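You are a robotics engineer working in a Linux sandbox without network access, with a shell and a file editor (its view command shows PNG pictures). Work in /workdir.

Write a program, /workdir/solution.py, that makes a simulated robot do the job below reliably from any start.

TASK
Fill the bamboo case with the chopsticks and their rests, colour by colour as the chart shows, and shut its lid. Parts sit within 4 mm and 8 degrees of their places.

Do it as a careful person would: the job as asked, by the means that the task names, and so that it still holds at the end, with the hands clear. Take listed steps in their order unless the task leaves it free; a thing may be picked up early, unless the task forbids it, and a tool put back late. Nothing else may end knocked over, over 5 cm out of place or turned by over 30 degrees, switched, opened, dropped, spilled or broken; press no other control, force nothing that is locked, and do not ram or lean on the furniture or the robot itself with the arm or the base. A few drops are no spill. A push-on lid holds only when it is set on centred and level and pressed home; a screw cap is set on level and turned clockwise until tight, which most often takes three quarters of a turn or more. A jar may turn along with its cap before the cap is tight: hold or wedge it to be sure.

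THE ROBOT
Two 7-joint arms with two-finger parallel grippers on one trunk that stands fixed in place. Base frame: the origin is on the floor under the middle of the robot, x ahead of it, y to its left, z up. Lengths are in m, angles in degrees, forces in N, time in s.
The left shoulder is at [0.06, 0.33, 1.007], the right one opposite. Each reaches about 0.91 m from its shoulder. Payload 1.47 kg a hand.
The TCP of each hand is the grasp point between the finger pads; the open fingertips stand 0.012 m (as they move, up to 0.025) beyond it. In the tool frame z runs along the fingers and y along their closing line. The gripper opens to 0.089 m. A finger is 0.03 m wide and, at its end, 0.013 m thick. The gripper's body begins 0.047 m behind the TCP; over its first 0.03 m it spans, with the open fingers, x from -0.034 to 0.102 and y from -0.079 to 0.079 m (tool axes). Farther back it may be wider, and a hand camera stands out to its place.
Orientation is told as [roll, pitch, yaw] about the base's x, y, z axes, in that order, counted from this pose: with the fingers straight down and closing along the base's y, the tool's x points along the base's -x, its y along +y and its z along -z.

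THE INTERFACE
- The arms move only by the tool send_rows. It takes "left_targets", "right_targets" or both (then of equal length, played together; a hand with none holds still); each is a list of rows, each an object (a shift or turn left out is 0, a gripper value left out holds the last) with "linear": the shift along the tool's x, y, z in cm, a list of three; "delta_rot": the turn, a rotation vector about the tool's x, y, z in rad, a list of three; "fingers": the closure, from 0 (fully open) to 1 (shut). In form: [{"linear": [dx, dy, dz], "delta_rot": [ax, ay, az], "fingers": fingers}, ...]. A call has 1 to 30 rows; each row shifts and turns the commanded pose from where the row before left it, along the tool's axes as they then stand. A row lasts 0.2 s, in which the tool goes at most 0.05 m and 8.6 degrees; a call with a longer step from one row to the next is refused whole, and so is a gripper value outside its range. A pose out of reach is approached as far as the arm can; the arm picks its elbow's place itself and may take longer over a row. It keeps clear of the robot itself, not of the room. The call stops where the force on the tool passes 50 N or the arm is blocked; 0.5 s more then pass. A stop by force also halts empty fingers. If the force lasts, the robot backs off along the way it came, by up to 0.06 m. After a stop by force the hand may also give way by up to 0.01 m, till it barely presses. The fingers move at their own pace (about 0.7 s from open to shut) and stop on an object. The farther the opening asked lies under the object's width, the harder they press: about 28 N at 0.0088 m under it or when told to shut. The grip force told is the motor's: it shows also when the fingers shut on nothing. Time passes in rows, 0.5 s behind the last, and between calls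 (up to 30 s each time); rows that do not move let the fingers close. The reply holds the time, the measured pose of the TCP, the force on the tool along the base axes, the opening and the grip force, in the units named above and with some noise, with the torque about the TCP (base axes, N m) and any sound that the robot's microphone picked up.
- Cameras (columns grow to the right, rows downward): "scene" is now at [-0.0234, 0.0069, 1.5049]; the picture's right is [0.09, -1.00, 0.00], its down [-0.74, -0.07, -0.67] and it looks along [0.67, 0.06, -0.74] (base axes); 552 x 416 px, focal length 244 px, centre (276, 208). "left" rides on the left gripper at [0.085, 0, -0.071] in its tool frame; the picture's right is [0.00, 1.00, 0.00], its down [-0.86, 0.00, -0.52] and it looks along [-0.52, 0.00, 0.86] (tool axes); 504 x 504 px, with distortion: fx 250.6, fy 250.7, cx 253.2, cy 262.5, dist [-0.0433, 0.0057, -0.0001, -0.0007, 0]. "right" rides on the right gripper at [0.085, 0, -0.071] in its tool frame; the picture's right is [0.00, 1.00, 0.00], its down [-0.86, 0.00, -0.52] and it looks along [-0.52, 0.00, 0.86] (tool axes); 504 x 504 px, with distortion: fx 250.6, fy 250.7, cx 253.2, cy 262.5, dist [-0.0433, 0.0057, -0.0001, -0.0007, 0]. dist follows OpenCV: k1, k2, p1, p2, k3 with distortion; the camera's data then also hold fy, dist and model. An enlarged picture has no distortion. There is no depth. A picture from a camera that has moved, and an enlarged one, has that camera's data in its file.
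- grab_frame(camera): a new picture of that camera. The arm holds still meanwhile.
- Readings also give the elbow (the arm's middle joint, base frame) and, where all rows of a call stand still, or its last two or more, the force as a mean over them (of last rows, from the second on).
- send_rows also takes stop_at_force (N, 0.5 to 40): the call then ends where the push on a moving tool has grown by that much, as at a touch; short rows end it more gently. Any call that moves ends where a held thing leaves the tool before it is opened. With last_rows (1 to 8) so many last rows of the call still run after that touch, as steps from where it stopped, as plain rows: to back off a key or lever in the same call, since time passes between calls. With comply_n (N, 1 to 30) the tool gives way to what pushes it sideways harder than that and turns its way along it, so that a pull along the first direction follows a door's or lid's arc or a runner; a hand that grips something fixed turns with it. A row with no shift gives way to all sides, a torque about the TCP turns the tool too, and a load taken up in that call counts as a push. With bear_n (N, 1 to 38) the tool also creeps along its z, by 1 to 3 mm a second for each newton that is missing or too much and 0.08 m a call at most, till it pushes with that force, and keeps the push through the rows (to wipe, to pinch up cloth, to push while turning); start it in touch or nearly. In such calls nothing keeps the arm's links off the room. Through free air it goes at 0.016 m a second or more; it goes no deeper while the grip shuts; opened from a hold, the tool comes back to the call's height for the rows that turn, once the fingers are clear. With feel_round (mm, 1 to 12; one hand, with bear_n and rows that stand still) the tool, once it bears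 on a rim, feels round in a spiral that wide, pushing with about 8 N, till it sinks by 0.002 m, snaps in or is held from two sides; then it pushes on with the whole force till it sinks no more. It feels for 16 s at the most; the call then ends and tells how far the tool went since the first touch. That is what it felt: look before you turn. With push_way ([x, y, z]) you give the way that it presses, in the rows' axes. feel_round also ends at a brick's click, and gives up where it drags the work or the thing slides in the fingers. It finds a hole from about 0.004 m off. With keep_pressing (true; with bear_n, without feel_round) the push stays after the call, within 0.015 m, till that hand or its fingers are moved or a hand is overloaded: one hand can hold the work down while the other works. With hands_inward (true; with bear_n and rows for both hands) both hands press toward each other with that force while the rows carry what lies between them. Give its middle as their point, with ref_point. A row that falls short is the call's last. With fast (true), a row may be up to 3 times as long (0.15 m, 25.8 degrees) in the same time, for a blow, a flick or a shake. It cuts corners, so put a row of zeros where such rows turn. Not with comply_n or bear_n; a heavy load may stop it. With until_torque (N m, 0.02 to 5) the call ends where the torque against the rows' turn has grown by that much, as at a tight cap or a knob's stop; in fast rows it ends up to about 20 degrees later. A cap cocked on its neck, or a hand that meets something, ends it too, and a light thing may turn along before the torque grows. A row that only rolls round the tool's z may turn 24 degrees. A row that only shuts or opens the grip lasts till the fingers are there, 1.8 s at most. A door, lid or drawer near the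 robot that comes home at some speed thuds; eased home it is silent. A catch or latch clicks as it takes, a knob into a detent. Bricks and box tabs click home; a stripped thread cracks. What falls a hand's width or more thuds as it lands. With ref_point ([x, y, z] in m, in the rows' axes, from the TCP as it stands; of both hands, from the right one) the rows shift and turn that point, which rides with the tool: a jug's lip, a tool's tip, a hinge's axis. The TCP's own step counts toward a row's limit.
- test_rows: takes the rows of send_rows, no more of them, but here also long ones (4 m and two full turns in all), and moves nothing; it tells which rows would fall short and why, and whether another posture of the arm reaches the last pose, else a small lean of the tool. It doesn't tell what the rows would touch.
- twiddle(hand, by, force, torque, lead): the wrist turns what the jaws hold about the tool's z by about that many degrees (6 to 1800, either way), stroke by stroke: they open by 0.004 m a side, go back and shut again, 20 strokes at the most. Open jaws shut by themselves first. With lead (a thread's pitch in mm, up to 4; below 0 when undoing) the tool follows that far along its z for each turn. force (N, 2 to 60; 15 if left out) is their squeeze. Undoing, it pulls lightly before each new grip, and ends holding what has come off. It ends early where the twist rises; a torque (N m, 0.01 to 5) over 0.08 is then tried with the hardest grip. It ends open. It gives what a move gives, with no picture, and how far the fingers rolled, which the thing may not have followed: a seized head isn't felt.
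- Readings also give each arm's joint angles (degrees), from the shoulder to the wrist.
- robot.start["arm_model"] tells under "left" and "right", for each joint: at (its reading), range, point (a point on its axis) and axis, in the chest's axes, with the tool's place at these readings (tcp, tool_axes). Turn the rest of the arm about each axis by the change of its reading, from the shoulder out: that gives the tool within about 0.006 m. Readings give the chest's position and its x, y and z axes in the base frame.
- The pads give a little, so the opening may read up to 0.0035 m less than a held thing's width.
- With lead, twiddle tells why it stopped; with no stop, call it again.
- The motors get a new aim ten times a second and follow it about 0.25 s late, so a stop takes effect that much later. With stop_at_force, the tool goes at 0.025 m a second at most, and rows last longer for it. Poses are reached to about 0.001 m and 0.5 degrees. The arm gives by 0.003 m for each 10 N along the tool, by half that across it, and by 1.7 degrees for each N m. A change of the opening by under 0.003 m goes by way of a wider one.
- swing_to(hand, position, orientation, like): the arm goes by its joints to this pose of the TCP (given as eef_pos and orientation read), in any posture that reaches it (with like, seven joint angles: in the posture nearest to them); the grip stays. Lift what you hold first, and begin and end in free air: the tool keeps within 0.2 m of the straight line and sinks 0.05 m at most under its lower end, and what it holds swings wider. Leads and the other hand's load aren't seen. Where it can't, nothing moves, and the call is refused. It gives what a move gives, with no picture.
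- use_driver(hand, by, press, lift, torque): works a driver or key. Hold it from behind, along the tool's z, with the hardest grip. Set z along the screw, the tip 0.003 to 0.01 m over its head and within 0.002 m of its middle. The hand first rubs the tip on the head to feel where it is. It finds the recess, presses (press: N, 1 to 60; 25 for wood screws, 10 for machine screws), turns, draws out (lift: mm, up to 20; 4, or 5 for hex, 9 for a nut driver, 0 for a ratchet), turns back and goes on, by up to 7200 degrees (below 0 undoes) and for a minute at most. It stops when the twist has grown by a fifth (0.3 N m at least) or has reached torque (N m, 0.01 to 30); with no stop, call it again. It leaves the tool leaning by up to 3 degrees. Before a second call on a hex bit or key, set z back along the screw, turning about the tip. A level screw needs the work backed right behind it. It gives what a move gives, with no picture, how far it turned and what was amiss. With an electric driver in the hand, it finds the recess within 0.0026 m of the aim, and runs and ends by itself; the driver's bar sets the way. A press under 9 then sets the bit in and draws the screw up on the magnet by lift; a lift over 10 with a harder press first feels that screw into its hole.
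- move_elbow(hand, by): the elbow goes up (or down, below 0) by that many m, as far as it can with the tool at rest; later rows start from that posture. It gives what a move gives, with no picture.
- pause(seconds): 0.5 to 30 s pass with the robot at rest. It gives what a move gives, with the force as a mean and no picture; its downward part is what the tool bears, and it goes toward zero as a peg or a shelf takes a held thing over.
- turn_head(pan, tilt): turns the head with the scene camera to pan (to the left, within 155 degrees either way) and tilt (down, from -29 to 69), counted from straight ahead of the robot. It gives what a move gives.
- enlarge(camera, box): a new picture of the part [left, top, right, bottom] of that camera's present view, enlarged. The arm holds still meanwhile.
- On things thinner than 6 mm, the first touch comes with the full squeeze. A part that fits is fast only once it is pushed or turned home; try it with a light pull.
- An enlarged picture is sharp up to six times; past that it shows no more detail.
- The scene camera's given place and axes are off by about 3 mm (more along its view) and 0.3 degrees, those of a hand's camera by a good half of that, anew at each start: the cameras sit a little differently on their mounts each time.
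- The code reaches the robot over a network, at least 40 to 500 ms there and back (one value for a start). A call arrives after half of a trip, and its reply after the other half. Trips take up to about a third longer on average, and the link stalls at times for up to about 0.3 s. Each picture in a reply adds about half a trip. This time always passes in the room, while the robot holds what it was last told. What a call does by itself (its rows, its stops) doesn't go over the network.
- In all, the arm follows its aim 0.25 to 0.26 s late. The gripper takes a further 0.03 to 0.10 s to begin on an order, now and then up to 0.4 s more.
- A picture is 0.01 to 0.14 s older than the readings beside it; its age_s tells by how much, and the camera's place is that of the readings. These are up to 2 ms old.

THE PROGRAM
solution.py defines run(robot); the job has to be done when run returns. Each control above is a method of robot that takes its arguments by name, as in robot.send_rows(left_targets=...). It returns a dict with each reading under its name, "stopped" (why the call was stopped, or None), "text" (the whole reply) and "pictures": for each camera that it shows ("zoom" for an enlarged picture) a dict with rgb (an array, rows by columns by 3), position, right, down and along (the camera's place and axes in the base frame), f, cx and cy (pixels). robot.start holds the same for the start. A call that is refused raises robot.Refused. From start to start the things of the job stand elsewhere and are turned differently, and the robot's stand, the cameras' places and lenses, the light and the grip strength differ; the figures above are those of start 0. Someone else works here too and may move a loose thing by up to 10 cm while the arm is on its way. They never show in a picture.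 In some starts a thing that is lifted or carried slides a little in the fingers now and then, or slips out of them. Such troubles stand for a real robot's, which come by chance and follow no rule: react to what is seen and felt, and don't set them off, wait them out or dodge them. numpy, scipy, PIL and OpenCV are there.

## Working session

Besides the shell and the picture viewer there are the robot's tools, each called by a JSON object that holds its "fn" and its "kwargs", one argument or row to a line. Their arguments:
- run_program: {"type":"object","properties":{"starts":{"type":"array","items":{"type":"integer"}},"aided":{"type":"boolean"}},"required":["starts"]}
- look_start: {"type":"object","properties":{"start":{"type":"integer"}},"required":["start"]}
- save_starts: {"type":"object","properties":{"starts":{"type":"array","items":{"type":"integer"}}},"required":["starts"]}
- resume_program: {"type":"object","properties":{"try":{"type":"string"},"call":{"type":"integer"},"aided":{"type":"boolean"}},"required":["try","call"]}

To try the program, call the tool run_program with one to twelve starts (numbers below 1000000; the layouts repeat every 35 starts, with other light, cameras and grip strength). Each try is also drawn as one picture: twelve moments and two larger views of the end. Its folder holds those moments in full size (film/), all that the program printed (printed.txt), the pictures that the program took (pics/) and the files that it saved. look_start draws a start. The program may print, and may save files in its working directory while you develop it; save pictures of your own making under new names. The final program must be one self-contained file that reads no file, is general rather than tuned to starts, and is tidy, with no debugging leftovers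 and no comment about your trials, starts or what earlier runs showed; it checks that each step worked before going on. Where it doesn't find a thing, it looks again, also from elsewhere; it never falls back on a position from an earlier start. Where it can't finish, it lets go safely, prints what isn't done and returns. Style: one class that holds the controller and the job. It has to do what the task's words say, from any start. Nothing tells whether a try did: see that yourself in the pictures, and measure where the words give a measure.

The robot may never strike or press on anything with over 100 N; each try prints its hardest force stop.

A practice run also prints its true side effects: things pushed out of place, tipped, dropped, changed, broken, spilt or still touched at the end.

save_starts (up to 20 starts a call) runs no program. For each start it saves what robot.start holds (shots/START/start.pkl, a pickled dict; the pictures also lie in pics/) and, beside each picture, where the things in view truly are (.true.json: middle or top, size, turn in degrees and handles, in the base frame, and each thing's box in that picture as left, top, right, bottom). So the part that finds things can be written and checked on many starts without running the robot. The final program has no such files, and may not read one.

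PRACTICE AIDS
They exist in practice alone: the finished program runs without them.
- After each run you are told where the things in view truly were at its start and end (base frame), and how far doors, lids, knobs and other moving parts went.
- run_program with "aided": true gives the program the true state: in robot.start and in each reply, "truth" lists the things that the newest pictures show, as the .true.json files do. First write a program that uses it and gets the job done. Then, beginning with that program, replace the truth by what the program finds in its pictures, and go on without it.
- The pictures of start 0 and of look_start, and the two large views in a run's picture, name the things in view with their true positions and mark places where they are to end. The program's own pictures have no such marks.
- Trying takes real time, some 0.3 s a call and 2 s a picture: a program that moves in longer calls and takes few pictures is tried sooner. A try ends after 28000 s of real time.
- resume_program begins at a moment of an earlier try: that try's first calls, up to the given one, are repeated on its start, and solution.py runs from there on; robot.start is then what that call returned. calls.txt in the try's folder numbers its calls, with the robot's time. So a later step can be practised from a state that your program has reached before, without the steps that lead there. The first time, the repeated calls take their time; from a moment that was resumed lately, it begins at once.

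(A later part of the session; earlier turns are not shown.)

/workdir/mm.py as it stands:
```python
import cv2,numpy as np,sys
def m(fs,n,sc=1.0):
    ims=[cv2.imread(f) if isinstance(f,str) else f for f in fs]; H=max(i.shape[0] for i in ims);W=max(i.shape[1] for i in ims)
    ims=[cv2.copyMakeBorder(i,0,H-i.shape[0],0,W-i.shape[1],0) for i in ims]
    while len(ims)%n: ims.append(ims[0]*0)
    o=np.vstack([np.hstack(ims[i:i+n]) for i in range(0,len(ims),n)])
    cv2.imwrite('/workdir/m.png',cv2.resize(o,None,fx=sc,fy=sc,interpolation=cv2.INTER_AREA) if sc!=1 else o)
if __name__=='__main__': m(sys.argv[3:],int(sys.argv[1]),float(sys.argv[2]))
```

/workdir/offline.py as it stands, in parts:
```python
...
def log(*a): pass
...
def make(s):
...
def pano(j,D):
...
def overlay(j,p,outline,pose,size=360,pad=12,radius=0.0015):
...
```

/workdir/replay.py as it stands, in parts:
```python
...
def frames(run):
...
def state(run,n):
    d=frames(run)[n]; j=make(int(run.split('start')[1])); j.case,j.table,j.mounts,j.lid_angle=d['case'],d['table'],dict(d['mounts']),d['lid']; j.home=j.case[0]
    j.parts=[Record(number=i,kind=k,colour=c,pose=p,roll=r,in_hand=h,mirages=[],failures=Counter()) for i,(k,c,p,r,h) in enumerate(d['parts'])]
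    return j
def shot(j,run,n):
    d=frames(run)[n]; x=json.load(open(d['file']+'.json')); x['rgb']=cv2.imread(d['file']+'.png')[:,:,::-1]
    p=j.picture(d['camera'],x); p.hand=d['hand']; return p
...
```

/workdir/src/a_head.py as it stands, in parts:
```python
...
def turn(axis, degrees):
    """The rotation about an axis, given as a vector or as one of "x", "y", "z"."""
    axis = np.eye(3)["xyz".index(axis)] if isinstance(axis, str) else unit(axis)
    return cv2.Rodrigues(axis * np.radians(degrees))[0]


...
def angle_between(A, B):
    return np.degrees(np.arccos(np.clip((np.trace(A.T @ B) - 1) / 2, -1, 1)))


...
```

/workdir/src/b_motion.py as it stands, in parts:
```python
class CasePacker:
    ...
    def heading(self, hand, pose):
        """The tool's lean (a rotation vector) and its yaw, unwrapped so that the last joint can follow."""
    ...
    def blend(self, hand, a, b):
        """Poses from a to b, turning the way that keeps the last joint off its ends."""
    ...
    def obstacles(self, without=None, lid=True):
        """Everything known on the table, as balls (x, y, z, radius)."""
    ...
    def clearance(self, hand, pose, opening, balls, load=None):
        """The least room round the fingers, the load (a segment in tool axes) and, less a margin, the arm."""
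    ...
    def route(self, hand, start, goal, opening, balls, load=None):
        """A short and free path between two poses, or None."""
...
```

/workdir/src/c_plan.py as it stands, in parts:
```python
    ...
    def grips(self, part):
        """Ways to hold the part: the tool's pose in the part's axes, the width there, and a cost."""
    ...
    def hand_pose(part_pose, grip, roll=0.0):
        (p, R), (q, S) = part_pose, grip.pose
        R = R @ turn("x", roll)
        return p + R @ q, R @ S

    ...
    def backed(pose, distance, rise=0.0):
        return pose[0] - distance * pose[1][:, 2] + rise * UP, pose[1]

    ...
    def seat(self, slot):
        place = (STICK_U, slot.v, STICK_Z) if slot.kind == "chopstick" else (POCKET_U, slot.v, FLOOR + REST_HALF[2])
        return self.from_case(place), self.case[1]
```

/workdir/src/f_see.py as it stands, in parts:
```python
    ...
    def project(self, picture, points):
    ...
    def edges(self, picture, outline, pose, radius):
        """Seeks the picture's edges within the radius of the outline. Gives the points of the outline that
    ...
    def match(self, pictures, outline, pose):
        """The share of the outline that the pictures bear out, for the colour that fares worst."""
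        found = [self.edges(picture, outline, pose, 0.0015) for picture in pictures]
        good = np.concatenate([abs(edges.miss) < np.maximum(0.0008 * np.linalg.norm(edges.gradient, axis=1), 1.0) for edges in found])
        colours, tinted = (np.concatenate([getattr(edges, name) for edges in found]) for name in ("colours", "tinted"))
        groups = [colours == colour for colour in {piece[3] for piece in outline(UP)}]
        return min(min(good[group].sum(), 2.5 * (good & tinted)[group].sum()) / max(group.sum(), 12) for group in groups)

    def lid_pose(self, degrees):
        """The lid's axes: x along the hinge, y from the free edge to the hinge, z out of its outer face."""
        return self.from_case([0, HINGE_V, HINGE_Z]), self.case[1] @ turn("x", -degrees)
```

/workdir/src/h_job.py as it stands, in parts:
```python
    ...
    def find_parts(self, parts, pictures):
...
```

View /workdir/m.png

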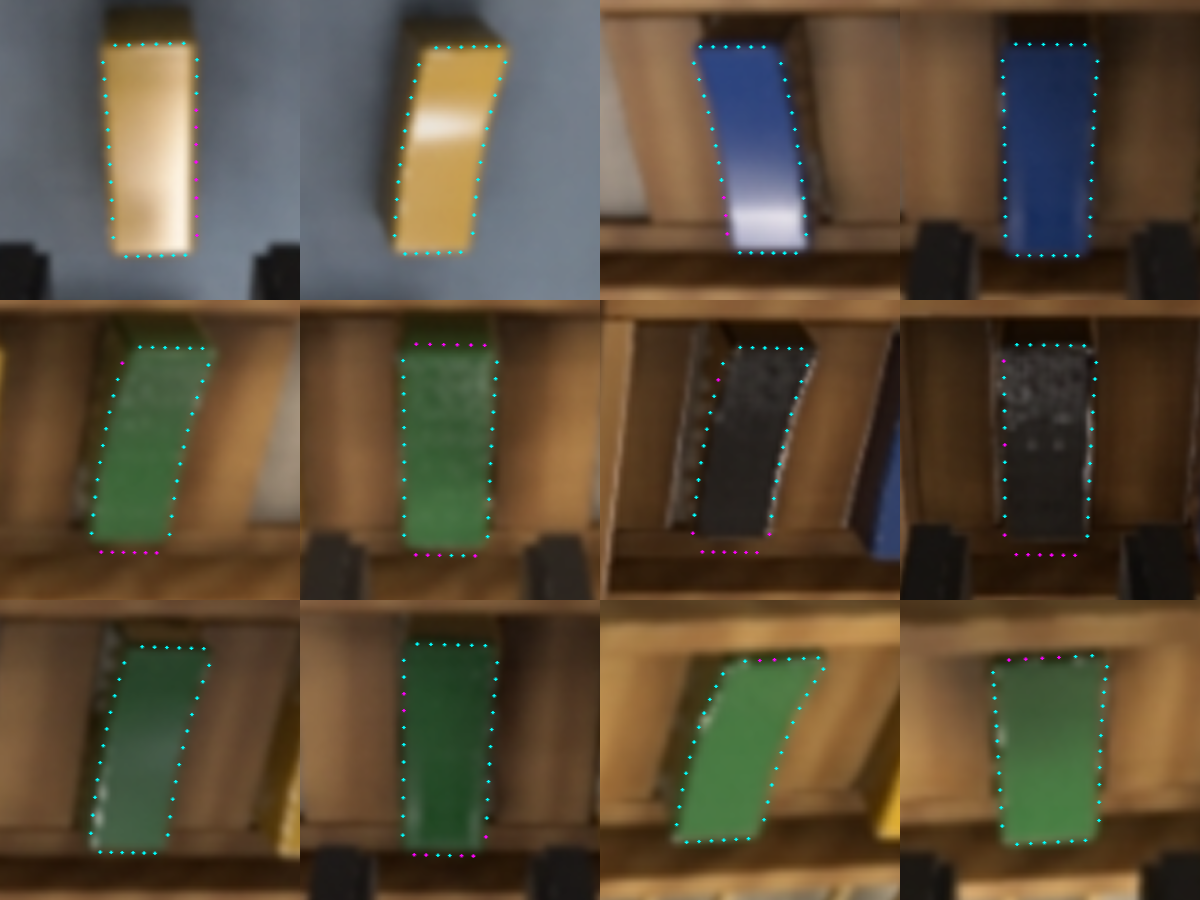

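```bash
cd /workdir && grep -B4 "REGAIN" runs/018_start1015/log.txt | grep -v guess | cut -c1-120 | head -40; grep -A30 "^lid" runs/018_start1027/log.txt | cut -c1-170 | head -60; grep -A22 "^lid" runs/018_start1034/log.txt | cut -c1-170 | tail -12
```

```text
    creep [-0.4 -1.3  9.4] [0.2, -0.5, -0.4] True
      #15
    hold 0.38 0.38 [-1.   0.1  0.4] [ 0.  -1.5 -0.2] exp TRUE-est [ 0.7  0.7 -1.4] yaw -1.1 tilt 27 z [0.78, 0.796]
    case [-0.2  0.   0. ] 0.03 0.25
    REGAIN CASE
--
    parked left [-62.1, -25.1, 17.5, 126.6, 7.5, 77.8, -47.8] 0.002
      #18
    hold 0.43 0.47 [1.9 0.1 0.3] [ 0.   0.7 -0.5] exp TRUE-est [ 0.3  0.3 -0.7] yaw -0.9 tilt 28 z [0.776, 0.793]
    case [-0.2  0.   0. ] 0.03 0.17
    REGAIN CASE
--
    MOVE FAILED right None [ 1.5  1.1 -4.8] 0.3 [21.8, 63.8, 10.2, 55.4, -32.2, 38.4, -47.2] [-0.6, 0.6, 0.7]
      #21
    hold 0.56 0.67 [-1.3  0.5  0.7] [ 0.  -1.2 -0.7] exp TRUE-est [ 0.4  1.1 -1.2] yaw -0.8 tilt 27 z [0.78, 0.796]
    case [-0.3  0.   0. ] 0.02 0.17
    REGAIN CASE
--
    parked left [-53.5, -24.6, 10.7, 126.9, 4.5, 77.2, -45.1] -0.000
      #24
    hold 0.34 0.47 [-0.3  0.5 -0.4] [-0.  -1.7 -0.3] exp TRUE-est [ 0.8  1.1 -0.8] yaw -0.8 tilt 28 z [0.781, 0.798]
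    case [-0.3  0.   0. ] 0.03 0.17
    REGAIN CASE
--
    lifted 0.016 [0.5, -0.5, -0.1]
      #101
    hold 0.48 0.54 [ 1.4 -0.6 -0.9] [-0.   1.7 -0.5] exp TRUE-est [ 0.3 -0.7  0.6] yaw -0.1 tilt 0 z [0.774, 0.791]
    case [ 0.5 -0.1  0. ] 0.04 0.50
    REGAIN CASE
lid namespace(hand='left', side=-1, facing=1, radius=0.18, slant=-25, skew=0, last_skew=30, cost=0.8125)
  in None [0.4, -0.2, 0.1]
  arc 115 [ 0.1  2.  -1.6] None [0.2, -0.2, 0.0] 0.0187
  arc 104 [-0.2  0.  -1.6] None [0.1, 0.4, -0.1] 0.0165
  arc 92 [ 1.   2.3 -0.8] None [-0.1, 0.0, -0.1] 0.0141
  arc 80 [ 1.5  1.8 -1.5] None [-0.2, -0.1, -0.2] 0.0162
  arc 69 [-1.   1.  -1.5] None [-1.0, 0.6, -1.2] 0.0197
  arc 57 [-0.1  2.3 -1.6] None [0.2, 0.1, -0.8] 0.0235
  arc 46 [-0.5  1.1 -1.9] None [-0.7, 0.4, -1.0] 0.0301
  arc 34 [-0.2  1.3 -1.1] None [0.6, 2.6, 0.0] 0.0404
  arc 22 [-0.3  1.  -0.2] None [-0.6, 3.2, -0.9] 0.0424
  arc 11 [-0.9  1.4 -1.1] None [0.3, 0.3, -0.5] 0.0418
  out None [-0.7, -1.0, -0.2]
    REGAIN CASE
    parked left [-31.2, -24.6, -7.6, 127.4, -3.6, 77.0, -36.9] -0.000
    case [-0.4  0.2  0. ] 0.17 0.90
    lid 0.0 0.67 shut 0.67
      #107
      #108
    case [ 0.6  0.2 -0. ] 0.01 0.40
    parked left [-46.9, -24.7, 5.1, 127.7, 2.2, 76.8, -42.7] 0.002
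    swung [5.6, -31.6, -35.8, 126.7, -18.1, 80.2, -22.9] 0.019 None
    case [-1.9  0.   0. ] 0.01 0.89
    lid 18.0 0.45 shut 0.02
      #109
      #110
    case [ 0.1 -0.5  0. ] 0.25 0.22
    parked left [-3.5, -28.9, -29.3, 127.0, -13.9, 79.0, -26.8] 0.010
    case [ 0.1 -0.2  0. ] 0.01 0.83
    lid 15.0 0.52 shut 0.03
      #111
  arc 11 [-2.8 -1.  -0.1] None [-1.9, -1.7, -1.3] 0.041
    SOUND ['heard: thud']
  out None [0.0, 0.7, 0.6]
    REGAIN CASE
    parked left [-7.3, -27.4, -27.1, 126.8, -12.0, 78.4, -29.4] 0.006
    case [-0.7 -2.8 -0. ] 0.12 0.99
    lid 0.0 0.94 shut 0.94
      #146
      #147
    case [ 0.1  2.  -0. ] 0.01 0.79
    lid 0.75 0.85 shut 0.61
    parked left [-12.9, -26.3, -22.4, 126.7, -9.5, 78.1, -31.4] 0.006
```

```bash
cd /workdir && cat > t3.py <<'E'
from replay import *
ims=[]
for a in sys.argv[1:]:
    run,n,w=a.split(':'); n=int(n); j=state(run,n); p=shot(j,run,n)
    o,pose=(j.case_outline,j.case) if w=='c' else (j.lid_outline,j.lid_pose(float(w)))
    print(a,j.match([p],o,pose)); ims.append(overlay(j,p,o,pose,420,pad=40))
mm.m(ims,3)
E
python t3.py 018_start1015:18:c 018_start1015:101:c 018_start1027:108:c 018_start1027:107:0 018_start1034:146:0 018_start1034:147:0
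```

```text
018_start1015:18:c 0.8333333333333334
018_start1015:101:c 0.6097560975609756
018_start1027:108:c 0.7894736842105263
018_start1027:107:0 0.6458333333333334
018_start1034:146:0 1.0
018_start1034:147:0 0.926829268292683
```

View /workdir/m.png

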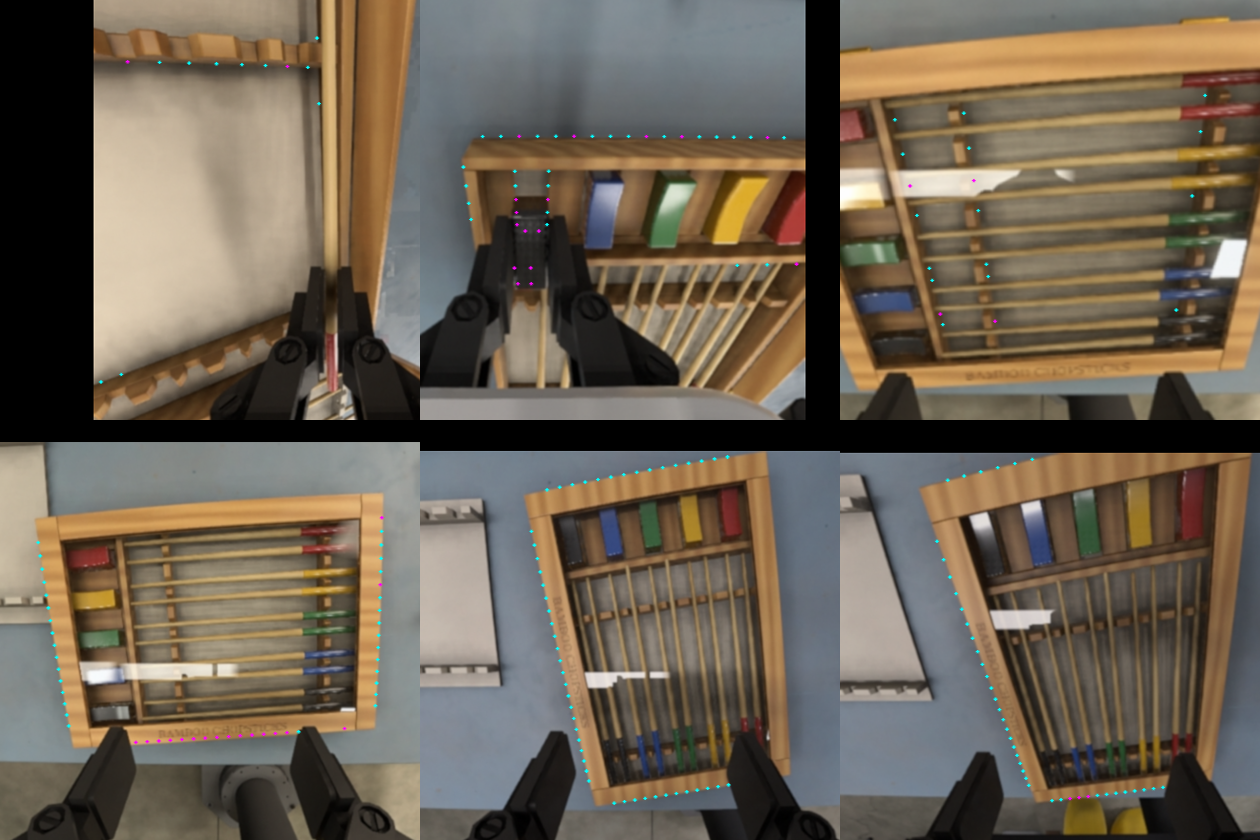

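```bash
cd /workdir && grep -B12 "NO ROUTE left \[ 0.60082837" runs/018_start1034/log.txt | grep -E "#|cost"; grep -B12 "NO ROUTE left \[0.69980517" runs/018_start1020/log.txt | grep -E "#|cost";  grep -B12 "NO ROUTE right" runs/018_start1023/log.txt | grep -E "#|cost"; grep -B12 "NO ROUTE left \[0.72516149" runs/018_start1023/log.txt | grep -E "#|cost"; grep -B8 -A6 "NO ROUTE left \[0.65158038 0.21270758 0.91205185\] \[0.7244" runs/018_start1020/log.txt | cut -c1-150
cat > t4.py <<'E'
from replay import *
run='018_start1015'; j=state(run,18); p=shot(j,run,18)
for q in j.parts:
    if q.in_hand: (a,R),_=p.hand; q.pose=a+R@q.in_hand[0],R@q.in_hand[1]
E=j.edges(p,j.case_outline,j.case,0.0015); print(len(E.miss),E.miss,j.match([p],j.case_outline,j.case))
E
python t4.py
```

```text
blue chopstick -0.046 left cost 3.0 (0, 0.0) pitch 0 rolls -10 21 direct clock 629.9 999 droop 0.010
      #89
      #90
yellow chopstick 0.046 left cost 3.6 (180, 0.0) pitch 0 rolls -27 0 direct clock 245.8 456 droop -0.001
      #27
      #28
yellow chopstick 0.046 right cost 3.3 (0, 0.0) pitch 0 rolls -10 21 STOPOVER clock 260.5 588 droop 0.002
      #33
      #34
yellow chopstick 0.030 left cost 5.9 (180, -0.025) pitch 0 rolls -27 28 direct clock 383.2 730 droop 0.005
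      #49
      #50
    swung [-14.7, -26.2, -20.8, 127.0, -9.2, 78.0, -31.5] 0.004 None
    case [-0.5  0.3 -0. ] 0.32 0.90
    lid 120.75 0.75 shut 0.00
      #78
      #79
    case [-0.  -0.4 -0. ] 0.03 0.96
    lid 120.75 0.77 shut 0.04
blue chopstick -0.046 left cost 5.7 (180, 0.025) pitch 0 rolls -20 21 direct clock 661.3 929 droop 0.002
    NO ROUTE left [0.65158038 0.21270758 0.91205185] [0.7244152  0.47424148 0.82547835]
blue chopstick -0.046 left cost 6.0 (180, 0.0) pitch 0 rolls -27 21 direct clock 661.3 940 droop 0.002
    NO ROUTE left [0.65158038 0.21270758 0.91205185] [0.64953847 0.49564534 0.84926138]
    NO ROUTE left [0.65158038 0.21270758 0.91205185] [0.69937336 0.48213427 0.82217014]
blue chopstick -0.046 left cost 6.3 (180, -0.025) pitch 0 rolls -27 21 direct clock 661.3 949 droop 0.002
      #80
      #81
10 [-0.09 -0.07 -0.09 -2.82 -1.29 -1.46 -0.39 -0.83 -1.2  -3.41] 0.6666666666666666
```

```bash
cd /workdir && cat > t5.py <<'E'
from replay import *
def setup(run,n,si,hand,name,pr,dr,stop=None):
    j=state(run,n); pose=frames(run)[n]['hand'][0]
    part=min([p for p in j.parts if p.pose and p.kind=='chopstick'],key=lambda p:np.linalg.norm(p.pose[0]-(pose[0]+0.06*pose[1][:,2])))
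    g=min([g for g in j.grips(part) if g.name==name],key=lambda g:angle_between(j.hand_pose(part.pose,g,pr)[1],pose[1]))
    pick=j.hand_pose(part.pose,g,pr); start=j.backed(j.backed(pick,0,0.012),0.04)
    part.in_hand=pick[1].T@(part.pose[0]-pick[0]),pick[1].T@part.pose[1]@turn('x',pr)
    goal=j.backed(j.hand_pose(j.seat(j.slots[si]),g,dr),0,0.032); balls=j.obstacles(without=part)
    return j,hand,start,goal,g.width,balls,j.load(part)
C=[setup('018_start1034',90,10,'left',(0,0.0),-10,21),setup('018_start1020',28,3,'left',(180,0.0),-27,0),setup('018_start1023',34,13,'right',(0,0.0),-10,21),setup('018_start1023',50,4,'left',(180,-0.025),-27,28)]
for j,hand,a,b,w,balls,load in C:
    t=time.time(); r=j.route(hand,a,b,w,balls,load)
    print(hand,a[0],b[0],'yaw',j.heading(hand,a)[1],j.heading(hand,b)[1],'room',1000*j.clearance(hand,a,w,balls,load),1000*j.clearance(hand,b,w,balls,load),r and len(r),'%.1f s'%(time.time()-t))
    if not r: print(np.array([1000*j.clearance(hand,p,w,balls,load) for p in j.blend(hand,a,b)]).round())
E
python t5.py
```

```text
left [ 0.6  -0.02  0.83] [0.51 0.29 0.81] yaw 179.85805204923253 189.18648618379123 room 6.143271809930126 19.799790022582798 None 1.1 s
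[-25. -41. -40. -29. -15.   7.  26.  25.  23.  21.  20.]
left [0.7  0.51 0.83] [0.7  0.31 0.81] yaw 180.13954557453908 171.05558276294073 room 13.03018943382819 19.799790021215834 None 0.9 s
[-17. -42. -41. -30.  -9.  15.  20.]
right [ 0.75 -0.2   0.83] [0.72 0.05 0.81] yaw 180.32013672391932 341.08518859449117 room 41.62265447673533 16.553156911927275 24 0.4 s
left [0.72 0.4  0.83] [0.73 0.17 0.81] yaw 180.31122770683965 161.08266075894008 room 6.395771983168112 19.809682633822483 None 1.4 s
[-20. -42. -42. -36. -20.  -6.  14.  20.  20.  20.]
```

```bash
cd /workdir && cat t_plan.py; grep -E "^(red|yellow|green|blue|black) |ROOM|slid" runs/018_start1020/log.txt | cut -c1-110; grep -A14 "^black rest" runs/018_start1023/log.txt | grep -v guess | cut -c1-170 | head -30; grep "found black rest" runs/018_start1023/log.txt
```

```text
from offline import *
for s in [int(a) for a in sys.argv[1:]]:
    j=make(s); t0=time.time(); o=[]; last=None
    for slot in j.slots:
        for it in range(4):
            seat=j.seat(slot); seated=[x.part for x in j.slots]
            P=[j.plan_next(p,seat) for p in j.parts if (p.kind,p.colour)==(slot.kind,slot.colour) and not any(p is q for q in seated)]
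            P=[p for p in P if p]
            if not P:
                sh=j.plan_room([p for p in j.parts if (p.kind,p.colour)==(slot.kind,slot.colour) and p not in seated][0],slot)
                if sh is not None: o.append('SLIDE%s'%(sh@j.case[1]*100)[:2].round()); j.place_case((j.case[0]+sh,j.case[1])); continue
                o.append('NONE:%s%s'%(slot.colour,slot.kind[0])); break
            p=max(P,key=lambda p:p.cost+20*(p.seat is not seat)+100*(it>0 and p.part is last)); last=p.part
            old=p.part.pose
            (j.vacated.append(old[0]) if slot.kind=='rest' else j.racked.append(old)) if it==0 else 0
            p.part.pose=p.seat
            o.append('%s%s%.0f'%('' if p.seat is seat else 'via%s'%np.round(j.to_case(p.seat[0])[:2],2),p.hand[0],p.cost))
            if p.seat is seat: slot.part=p.part; break
    print(s,'%.0fs'%(time.time()-t0),' '.join(o),flush=True)
red chopstick 0.084 left cost 2.5 (180, 0.0) pitch -10 rolls 0 21 direct clock 103.2 283 droop 0.012
red chopstick 0.068 left cost 2.9 (180, 0.0) pitch 0 rolls -10 28 direct clock 168.3 344 droop 0.039
red rest 0.076 left cost 6.8 (0, 0.0) pitch 0 rolls 0 -8 direct clock 217.3 408 droop -0.000
yellow chopstick 0.046 left cost 3.6 (180, 0.0) pitch 0 rolls -27 0 direct clock 245.8 456 droop -0.001
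yellow chopstick 0.046 left cost 3.6 (180, -0.025) pitch 0 rolls -27 0 direct clock 277.0 495 droop 0.002
yellow chopstick 0.046 left cost 4.0 (180, 0.025) pitch 10 rolls -27 0 direct clock 292.7 514 droop -0.002
yellow chopstick 0.046 left cost 4.2 (180, -0.045) pitch 0 rolls -27 0 direct clock 309.8 533 droop 0.000
yellow chopstick 0.030 left cost 4.6 (180, 0.0) pitch -10 rolls 10 28 direct clock 342.1 564 droop 0.004
yellow rest 0.038 left cost 0.0 (180, 0.0) pitch 0 rolls 0 0 direct clock 379.1 601 droop 0.006
green chopstick 0.008 left cost 2.0 (180, 0.0) pitch -10 rolls 10 0 direct clock 413.2 647 droop 0.002
green chopstick 0.008 left cost 1.8 (180, -0.025) pitch 0 rolls 0 0 direct clock 449.1 681 droop 0.006
green chopstick -0.008 left cost 2.6 (180, 0.0) pitch 0 rolls 0 28 direct clock 477.3 714 droop 0.011
green rest 0.000 left cost 0.0 (0, 0.0) pitch 0 rolls 0 0 direct clock 516.2 758 droop 0.020
blue chopstick -0.030 left cost 1.5 (180, 0.0) pitch -10 rolls 0 0 direct clock 548.3 792 droop 0.007
blue chopstick -0.030 left cost 1.8 (180, -0.025) pitch 0 rolls 0 0 direct clock 590.1 822 droop 0.015
  ROOM [-0.00627036 -0.03729203  0.        ]
    slid [ -5.6 -34.2   0.2] [-0.3, 4.0, 0.5]
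blue chopstick -0.046 left cost 5.7 (180, 0.025) pitch 0 rolls -20 21 direct clock 661.3 929 droop 0.002
blue chopstick -0.046 left cost 6.0 (180, 0.0) pitch 0 rolls -27 21 direct clock 661.3 940 droop 0.002
blue chopstick -0.046 left cost 6.3 (180, -0.025) pitch 0 rolls -27 21 direct clock 661.3 949 droop 0.002
  ROOM None
black chopstick -0.068 left cost 1.6 (180, 0.025) pitch 0 rolls 0 0 direct clock 720.7 997 droop 0.000
black chopstick -0.084 left cost 7.3 (180, -0.025) pitch 0 rolls -10 7 direct clock 756.9 1034 droop 0.002
black rest -0.076 left cost 0.1 (0, 0.0) pitch 0 rolls 0 0 direct clock 797.1 1070 droop 0.000
  ROOM None
  ROOM None
black rest -0.076 left cost 9.0 ends pitch 0 rolls 0 0 STOPOVER clock 945.4 1345 droop 0.006
      #123
      #124
    examine black rest 0.13 0.20 0 [ 6.2 -8.3  0.2] [  0.    0.  -11.2] TRUE-est [526.3 718.6  -0.3] yaw -70.7 tilt 0 z [0.74, 0.757]
--
black rest -0.076 left cost 1.0 (0, 0.0) pitch -10 rolls 0 0 direct clock 991.5 1390 droop -0.000
      #129
      #130
    examine black rest 0.42 0.54 270 [-3.5  4.4 -0.3] [ 0.   0.  -5.5] TRUE-est [133.  783.2   0.2] yaw -11.9 tilt 0 z [0.74, 0.757]
black rest -0.076 left cost 0.3 (180, 0.0) pitch 0 rolls 0 0 STOPOVER clock 1002.8 1401 droop -0.001
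      #131
      #132
    examine black rest 0.19 0.13 180 [-0.2  4.7 -0. ] [ 0.  0. -3.] TRUE-est [  43.  -813.9   -0. ] yaw -7.7 tilt 0 z [0.74, 0.757]
--
black rest -0.076 left cost 9.0 ends pitch 0 rolls 0 0 STOPOVER clock 1009.1 1411 droop -0.002
      #133
      #134
    examine black rest 0.09 0.17 0 [ 4.9 -7.4  0.1] [-0.   0.   4.3] TRUE-est [ 181.3 -896.4   -0.1] yaw -8.5 tilt 0 z [0.74, 0.757]
--
black rest -0.076 left cost 1.6 (180, 0.0) pitch 0 rolls 0 0 direct clock 1016.5 1421 droop -0.000
      #135
      #136
    examine black rest 0.05 0.11 0 [ 7.9 -1.6 -0. ] [ -0.   -0.  -20.3] TRUE-est [-444.  -666.2   -0.1] yaw -61.3 tilt 0 z [0.74, 0.757]
--
black rest -0.076 left cost 3.2 (0, 0.0) pitch 0 rolls 0 0 direct clock 1024.3 1432 droop -0.002
      #137
      #138
    examine black rest 0.12 0.26 0 [15.9  1.2  0. ] [ 0.  -0.  32.3] TRUE-est [-666.2 -222.6   -0.1] yaw 71.7 tilt 0 z [0.74, 0.757]
--
black rest -0.076 right cost 0.8 (180, 0.0) pitch -10 rolls 0 0 STOPOVER clock 1044.1 1458 droop 0.004
  found black rest [0.29  0.689 0.748] 90 TRUE-est [662.  594.4  -0. ] yaw -81.9 tilt 0 z [0.74, 0.757]
  found black rest [0.746 0.602 0.748] 0 TRUE-est [203.8 771.2  -0.1] yaw -17.3 tilt 0 z [0.74, 0.757]
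  found black rest [0.43  0.288 0.748] 270 TRUE-est [ 429.8 -181.1   -0.1] yaw 36.4 tilt 0 z [0.74, 0.757]
  found black rest [0.448 0.35  0.748] 0 TRUE-est [-515.5  -93.5    0.1] yaw 73.0 tilt 0 z [0.74, 0.757]
  found black rest [0.743 0.602 0.748] 0 TRUE-est [-183.  -775.8   -0.1] yaw -16.0 tilt 0 z [0.74, 0.757]
```

```bash
cd /workdir && cat >> replay.py <<'E'
def panos(j,run):
    fs=[x[:-4] for x in sorted(glob.glob(f'/workdir/runs/{run}/pics/*.png')) if '/000_' not in x]; out=[]
    def rd(f): x=json.load(open(f+'.json')); x['rgb']=cv2.imread(f+'.png')[:,:,::-1]; return x
    for i,f in enumerate(fs):
        if f.endswith('scene') and i+1<len(fs) and fs[i+1].endswith('zoom'):
            D={'scene':rd(f)}; k=i+1
            while k<len(fs) and fs[k].endswith('zoom'): D['tile%d'%k]=rd(fs[k]); k+=1
            yield pano(j,D)
E
cat > t_sv.py <<'E'
from replay import *
import offline
for run in [r.split('/')[-1] for r in sorted(glob.glob(f'/workdir/runs/{sys.argv[1]}_start*'))]:
    s=int(run.split('start')[1]); n=max(i for i,d in enumerate(frames(run)) if all(p[2] is None for p in d['parts']))
    j=state(run,n); P=[next(panos(j,run))]+[shot(j,run,k) for k in range(8,n+1)]
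    T=make(s).parts; j.fixtures=[]; G=[]; t0=time.time()
    offline.log=lambda *a: G.append(a) if 'guess' in a[0] else None
    L=[l for l in open(f'runs/{run}/log.txt') if l.startswith('chart')][0]; j.far_edge=float(L.split()[-2])-0.02
    j.find_parts(j.parts,P); o=[]
    for g in G:
        e=min(np.linalg.norm(t.pose[0]-g[3]) for t in T if (t.colour,t.kind)==g[1:3])
        if e>0.006 and float(g[4])>0.3 or e<=0.006 and (float(g[4])<0.8 or g[5]): o.append('%s%s:%s%s r%d'%(g[1],g[2][0],'FALSE' if e>0.006 else '',g[4],g[5]))
    print(s,len(P),'%.0fs'%(time.time()-t0),'missing',[(p.colour,p.kind) for p in j.parts if not p.pose],o)
E
python t_sv.py 018; grep "guess black rest" runs/018_start1023/log.txt | head -8
```

```text
      guess black rest [0.674 0.385 0.748] 0.30 0
      guess black rest [0.752 0.602 0.748] 0.48 0
      guess black rest [0.761 0.601 0.749] 0.41 0
      guess black rest [0.662 0.369 0.748] 0.47 0
      guess black rest [0.68  0.41  0.749] 0.30 180
      guess black rest [0.614 0.656 0.748] 0.34 0
      guess black rest [0.29  0.689 0.748] 0.66 90
      guess black rest [0.389 0.715 0.748] 0.11 0Traceback (most recent call last):
  File "/workdir/t_sv.py", line 9, in <module>
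    j.find_parts(j.parts,P); o=[]
    ~~~~~~~~~~~~^^^^^^^^^^^
  File "<string>", line 1346, in find_parts
AttributeError: 'CasePacker' object has no attribute 'err'
```

```bash
cd /workdir && echo "CasePacker.err=lambda *a:''" >> offline.py && python t_sv.py 018 | cut -c1-700
```

```text
1015 5 46s missing [] ['greenc:0.79 r0', 'greenc:0.77 r0', 'blackc:FALSE0.72 r0', 'blackr:0.79 r0']
1020 5 46s missing [] ['greenc:0.78 r0', 'blackc:0.69 r0']
1023 5 89s missing [] ['greenc:0.56 r0', 'greenc:0.56 r0', 'greenc:0.56 r0', 'greenc:0.56 r0', 'greenc:0.60 r0', 'greenc:0.56 r0', 'greenc:0.56 r0', 'greenc:0.56 r0', 'greenc:0.56 r0', 'blackr:FALSE0.51 r0', 'blackr:FALSE0.49 r180', 'blackr:FALSE0.39 r0', 'blackr:FALSE0.43 r0', 'blackr:FALSE0.51 r0', 'blackr:FALSE0.38 r0', 'blackr:FALSE0.60 r90']
1027 5 54s missing [] ['yellowc:0.72 r0', 'greenc:0.77 r0', 'bluec:0.75 r0', 'blackc:0.74 r0', 'blackr:0.58 r270', 'blackr:FALSE0.33 r90', 'blackr:FALSE0.36 r0', 'blackr:0.79 r0']
1034 5 22s missing [] ['blackr:0.67 r0']
1045 5 24s missing [] ['bluec:0.79 r0', 'blackc:FALSE0.80 r0', 'yellowc:0.79 r0', 'blackc:FALSE0.80 r0']
```

```bash
cd /workdir && cat > t6.py <<'E'
from replay import *
ims=[]
for run in sys.argv[1:]:
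    n=max(i for i,d in enumerate(frames(run)) if all(p[2] is None for p in d['parts']))
    j=state(run,n); P=[next(panos(j,run))]+[shot(j,run,k) for k in range(8,n+1)]
    u=j.project(P[0],np.array([j.case[0]+[0.25,0.6,0],j.case[0]+[-0.3,-0.5,0],j.case[0]+[-0.3,0.6,0],j.case[0]+[0.25,-0.5,0]])); a=np.maximum(u.min(0),0).astype(int); b=u.max(0).astype(int)
    c=lambda im: cv2.resize(im[a[1]:b[1],a[0]:b[0]],(700,350),interpolation=cv2.INTER_AREA)
    g=lambda p: cv2.cvtColor((p.like['black']*300).clip(0,255).astype(np.uint8),cv2.COLOR_GRAY2BGR)
    r=lambda im: cv2.resize(im,(350,350),interpolation=cv2.INTER_AREA)
    ims+=[c(P[0].rgb.astype(np.uint8)[:,:,::-1]),c(g(P[0])),np.hstack([r(p.rgb.astype(np.uint8)[:,:,::-1]) for p in P[1:3]]),np.hstack([r(g(p)) for p in P[1:3]])]
mm.m(ims,2)
E
python t6.py 018_start1023
```

```text
(no output)
```

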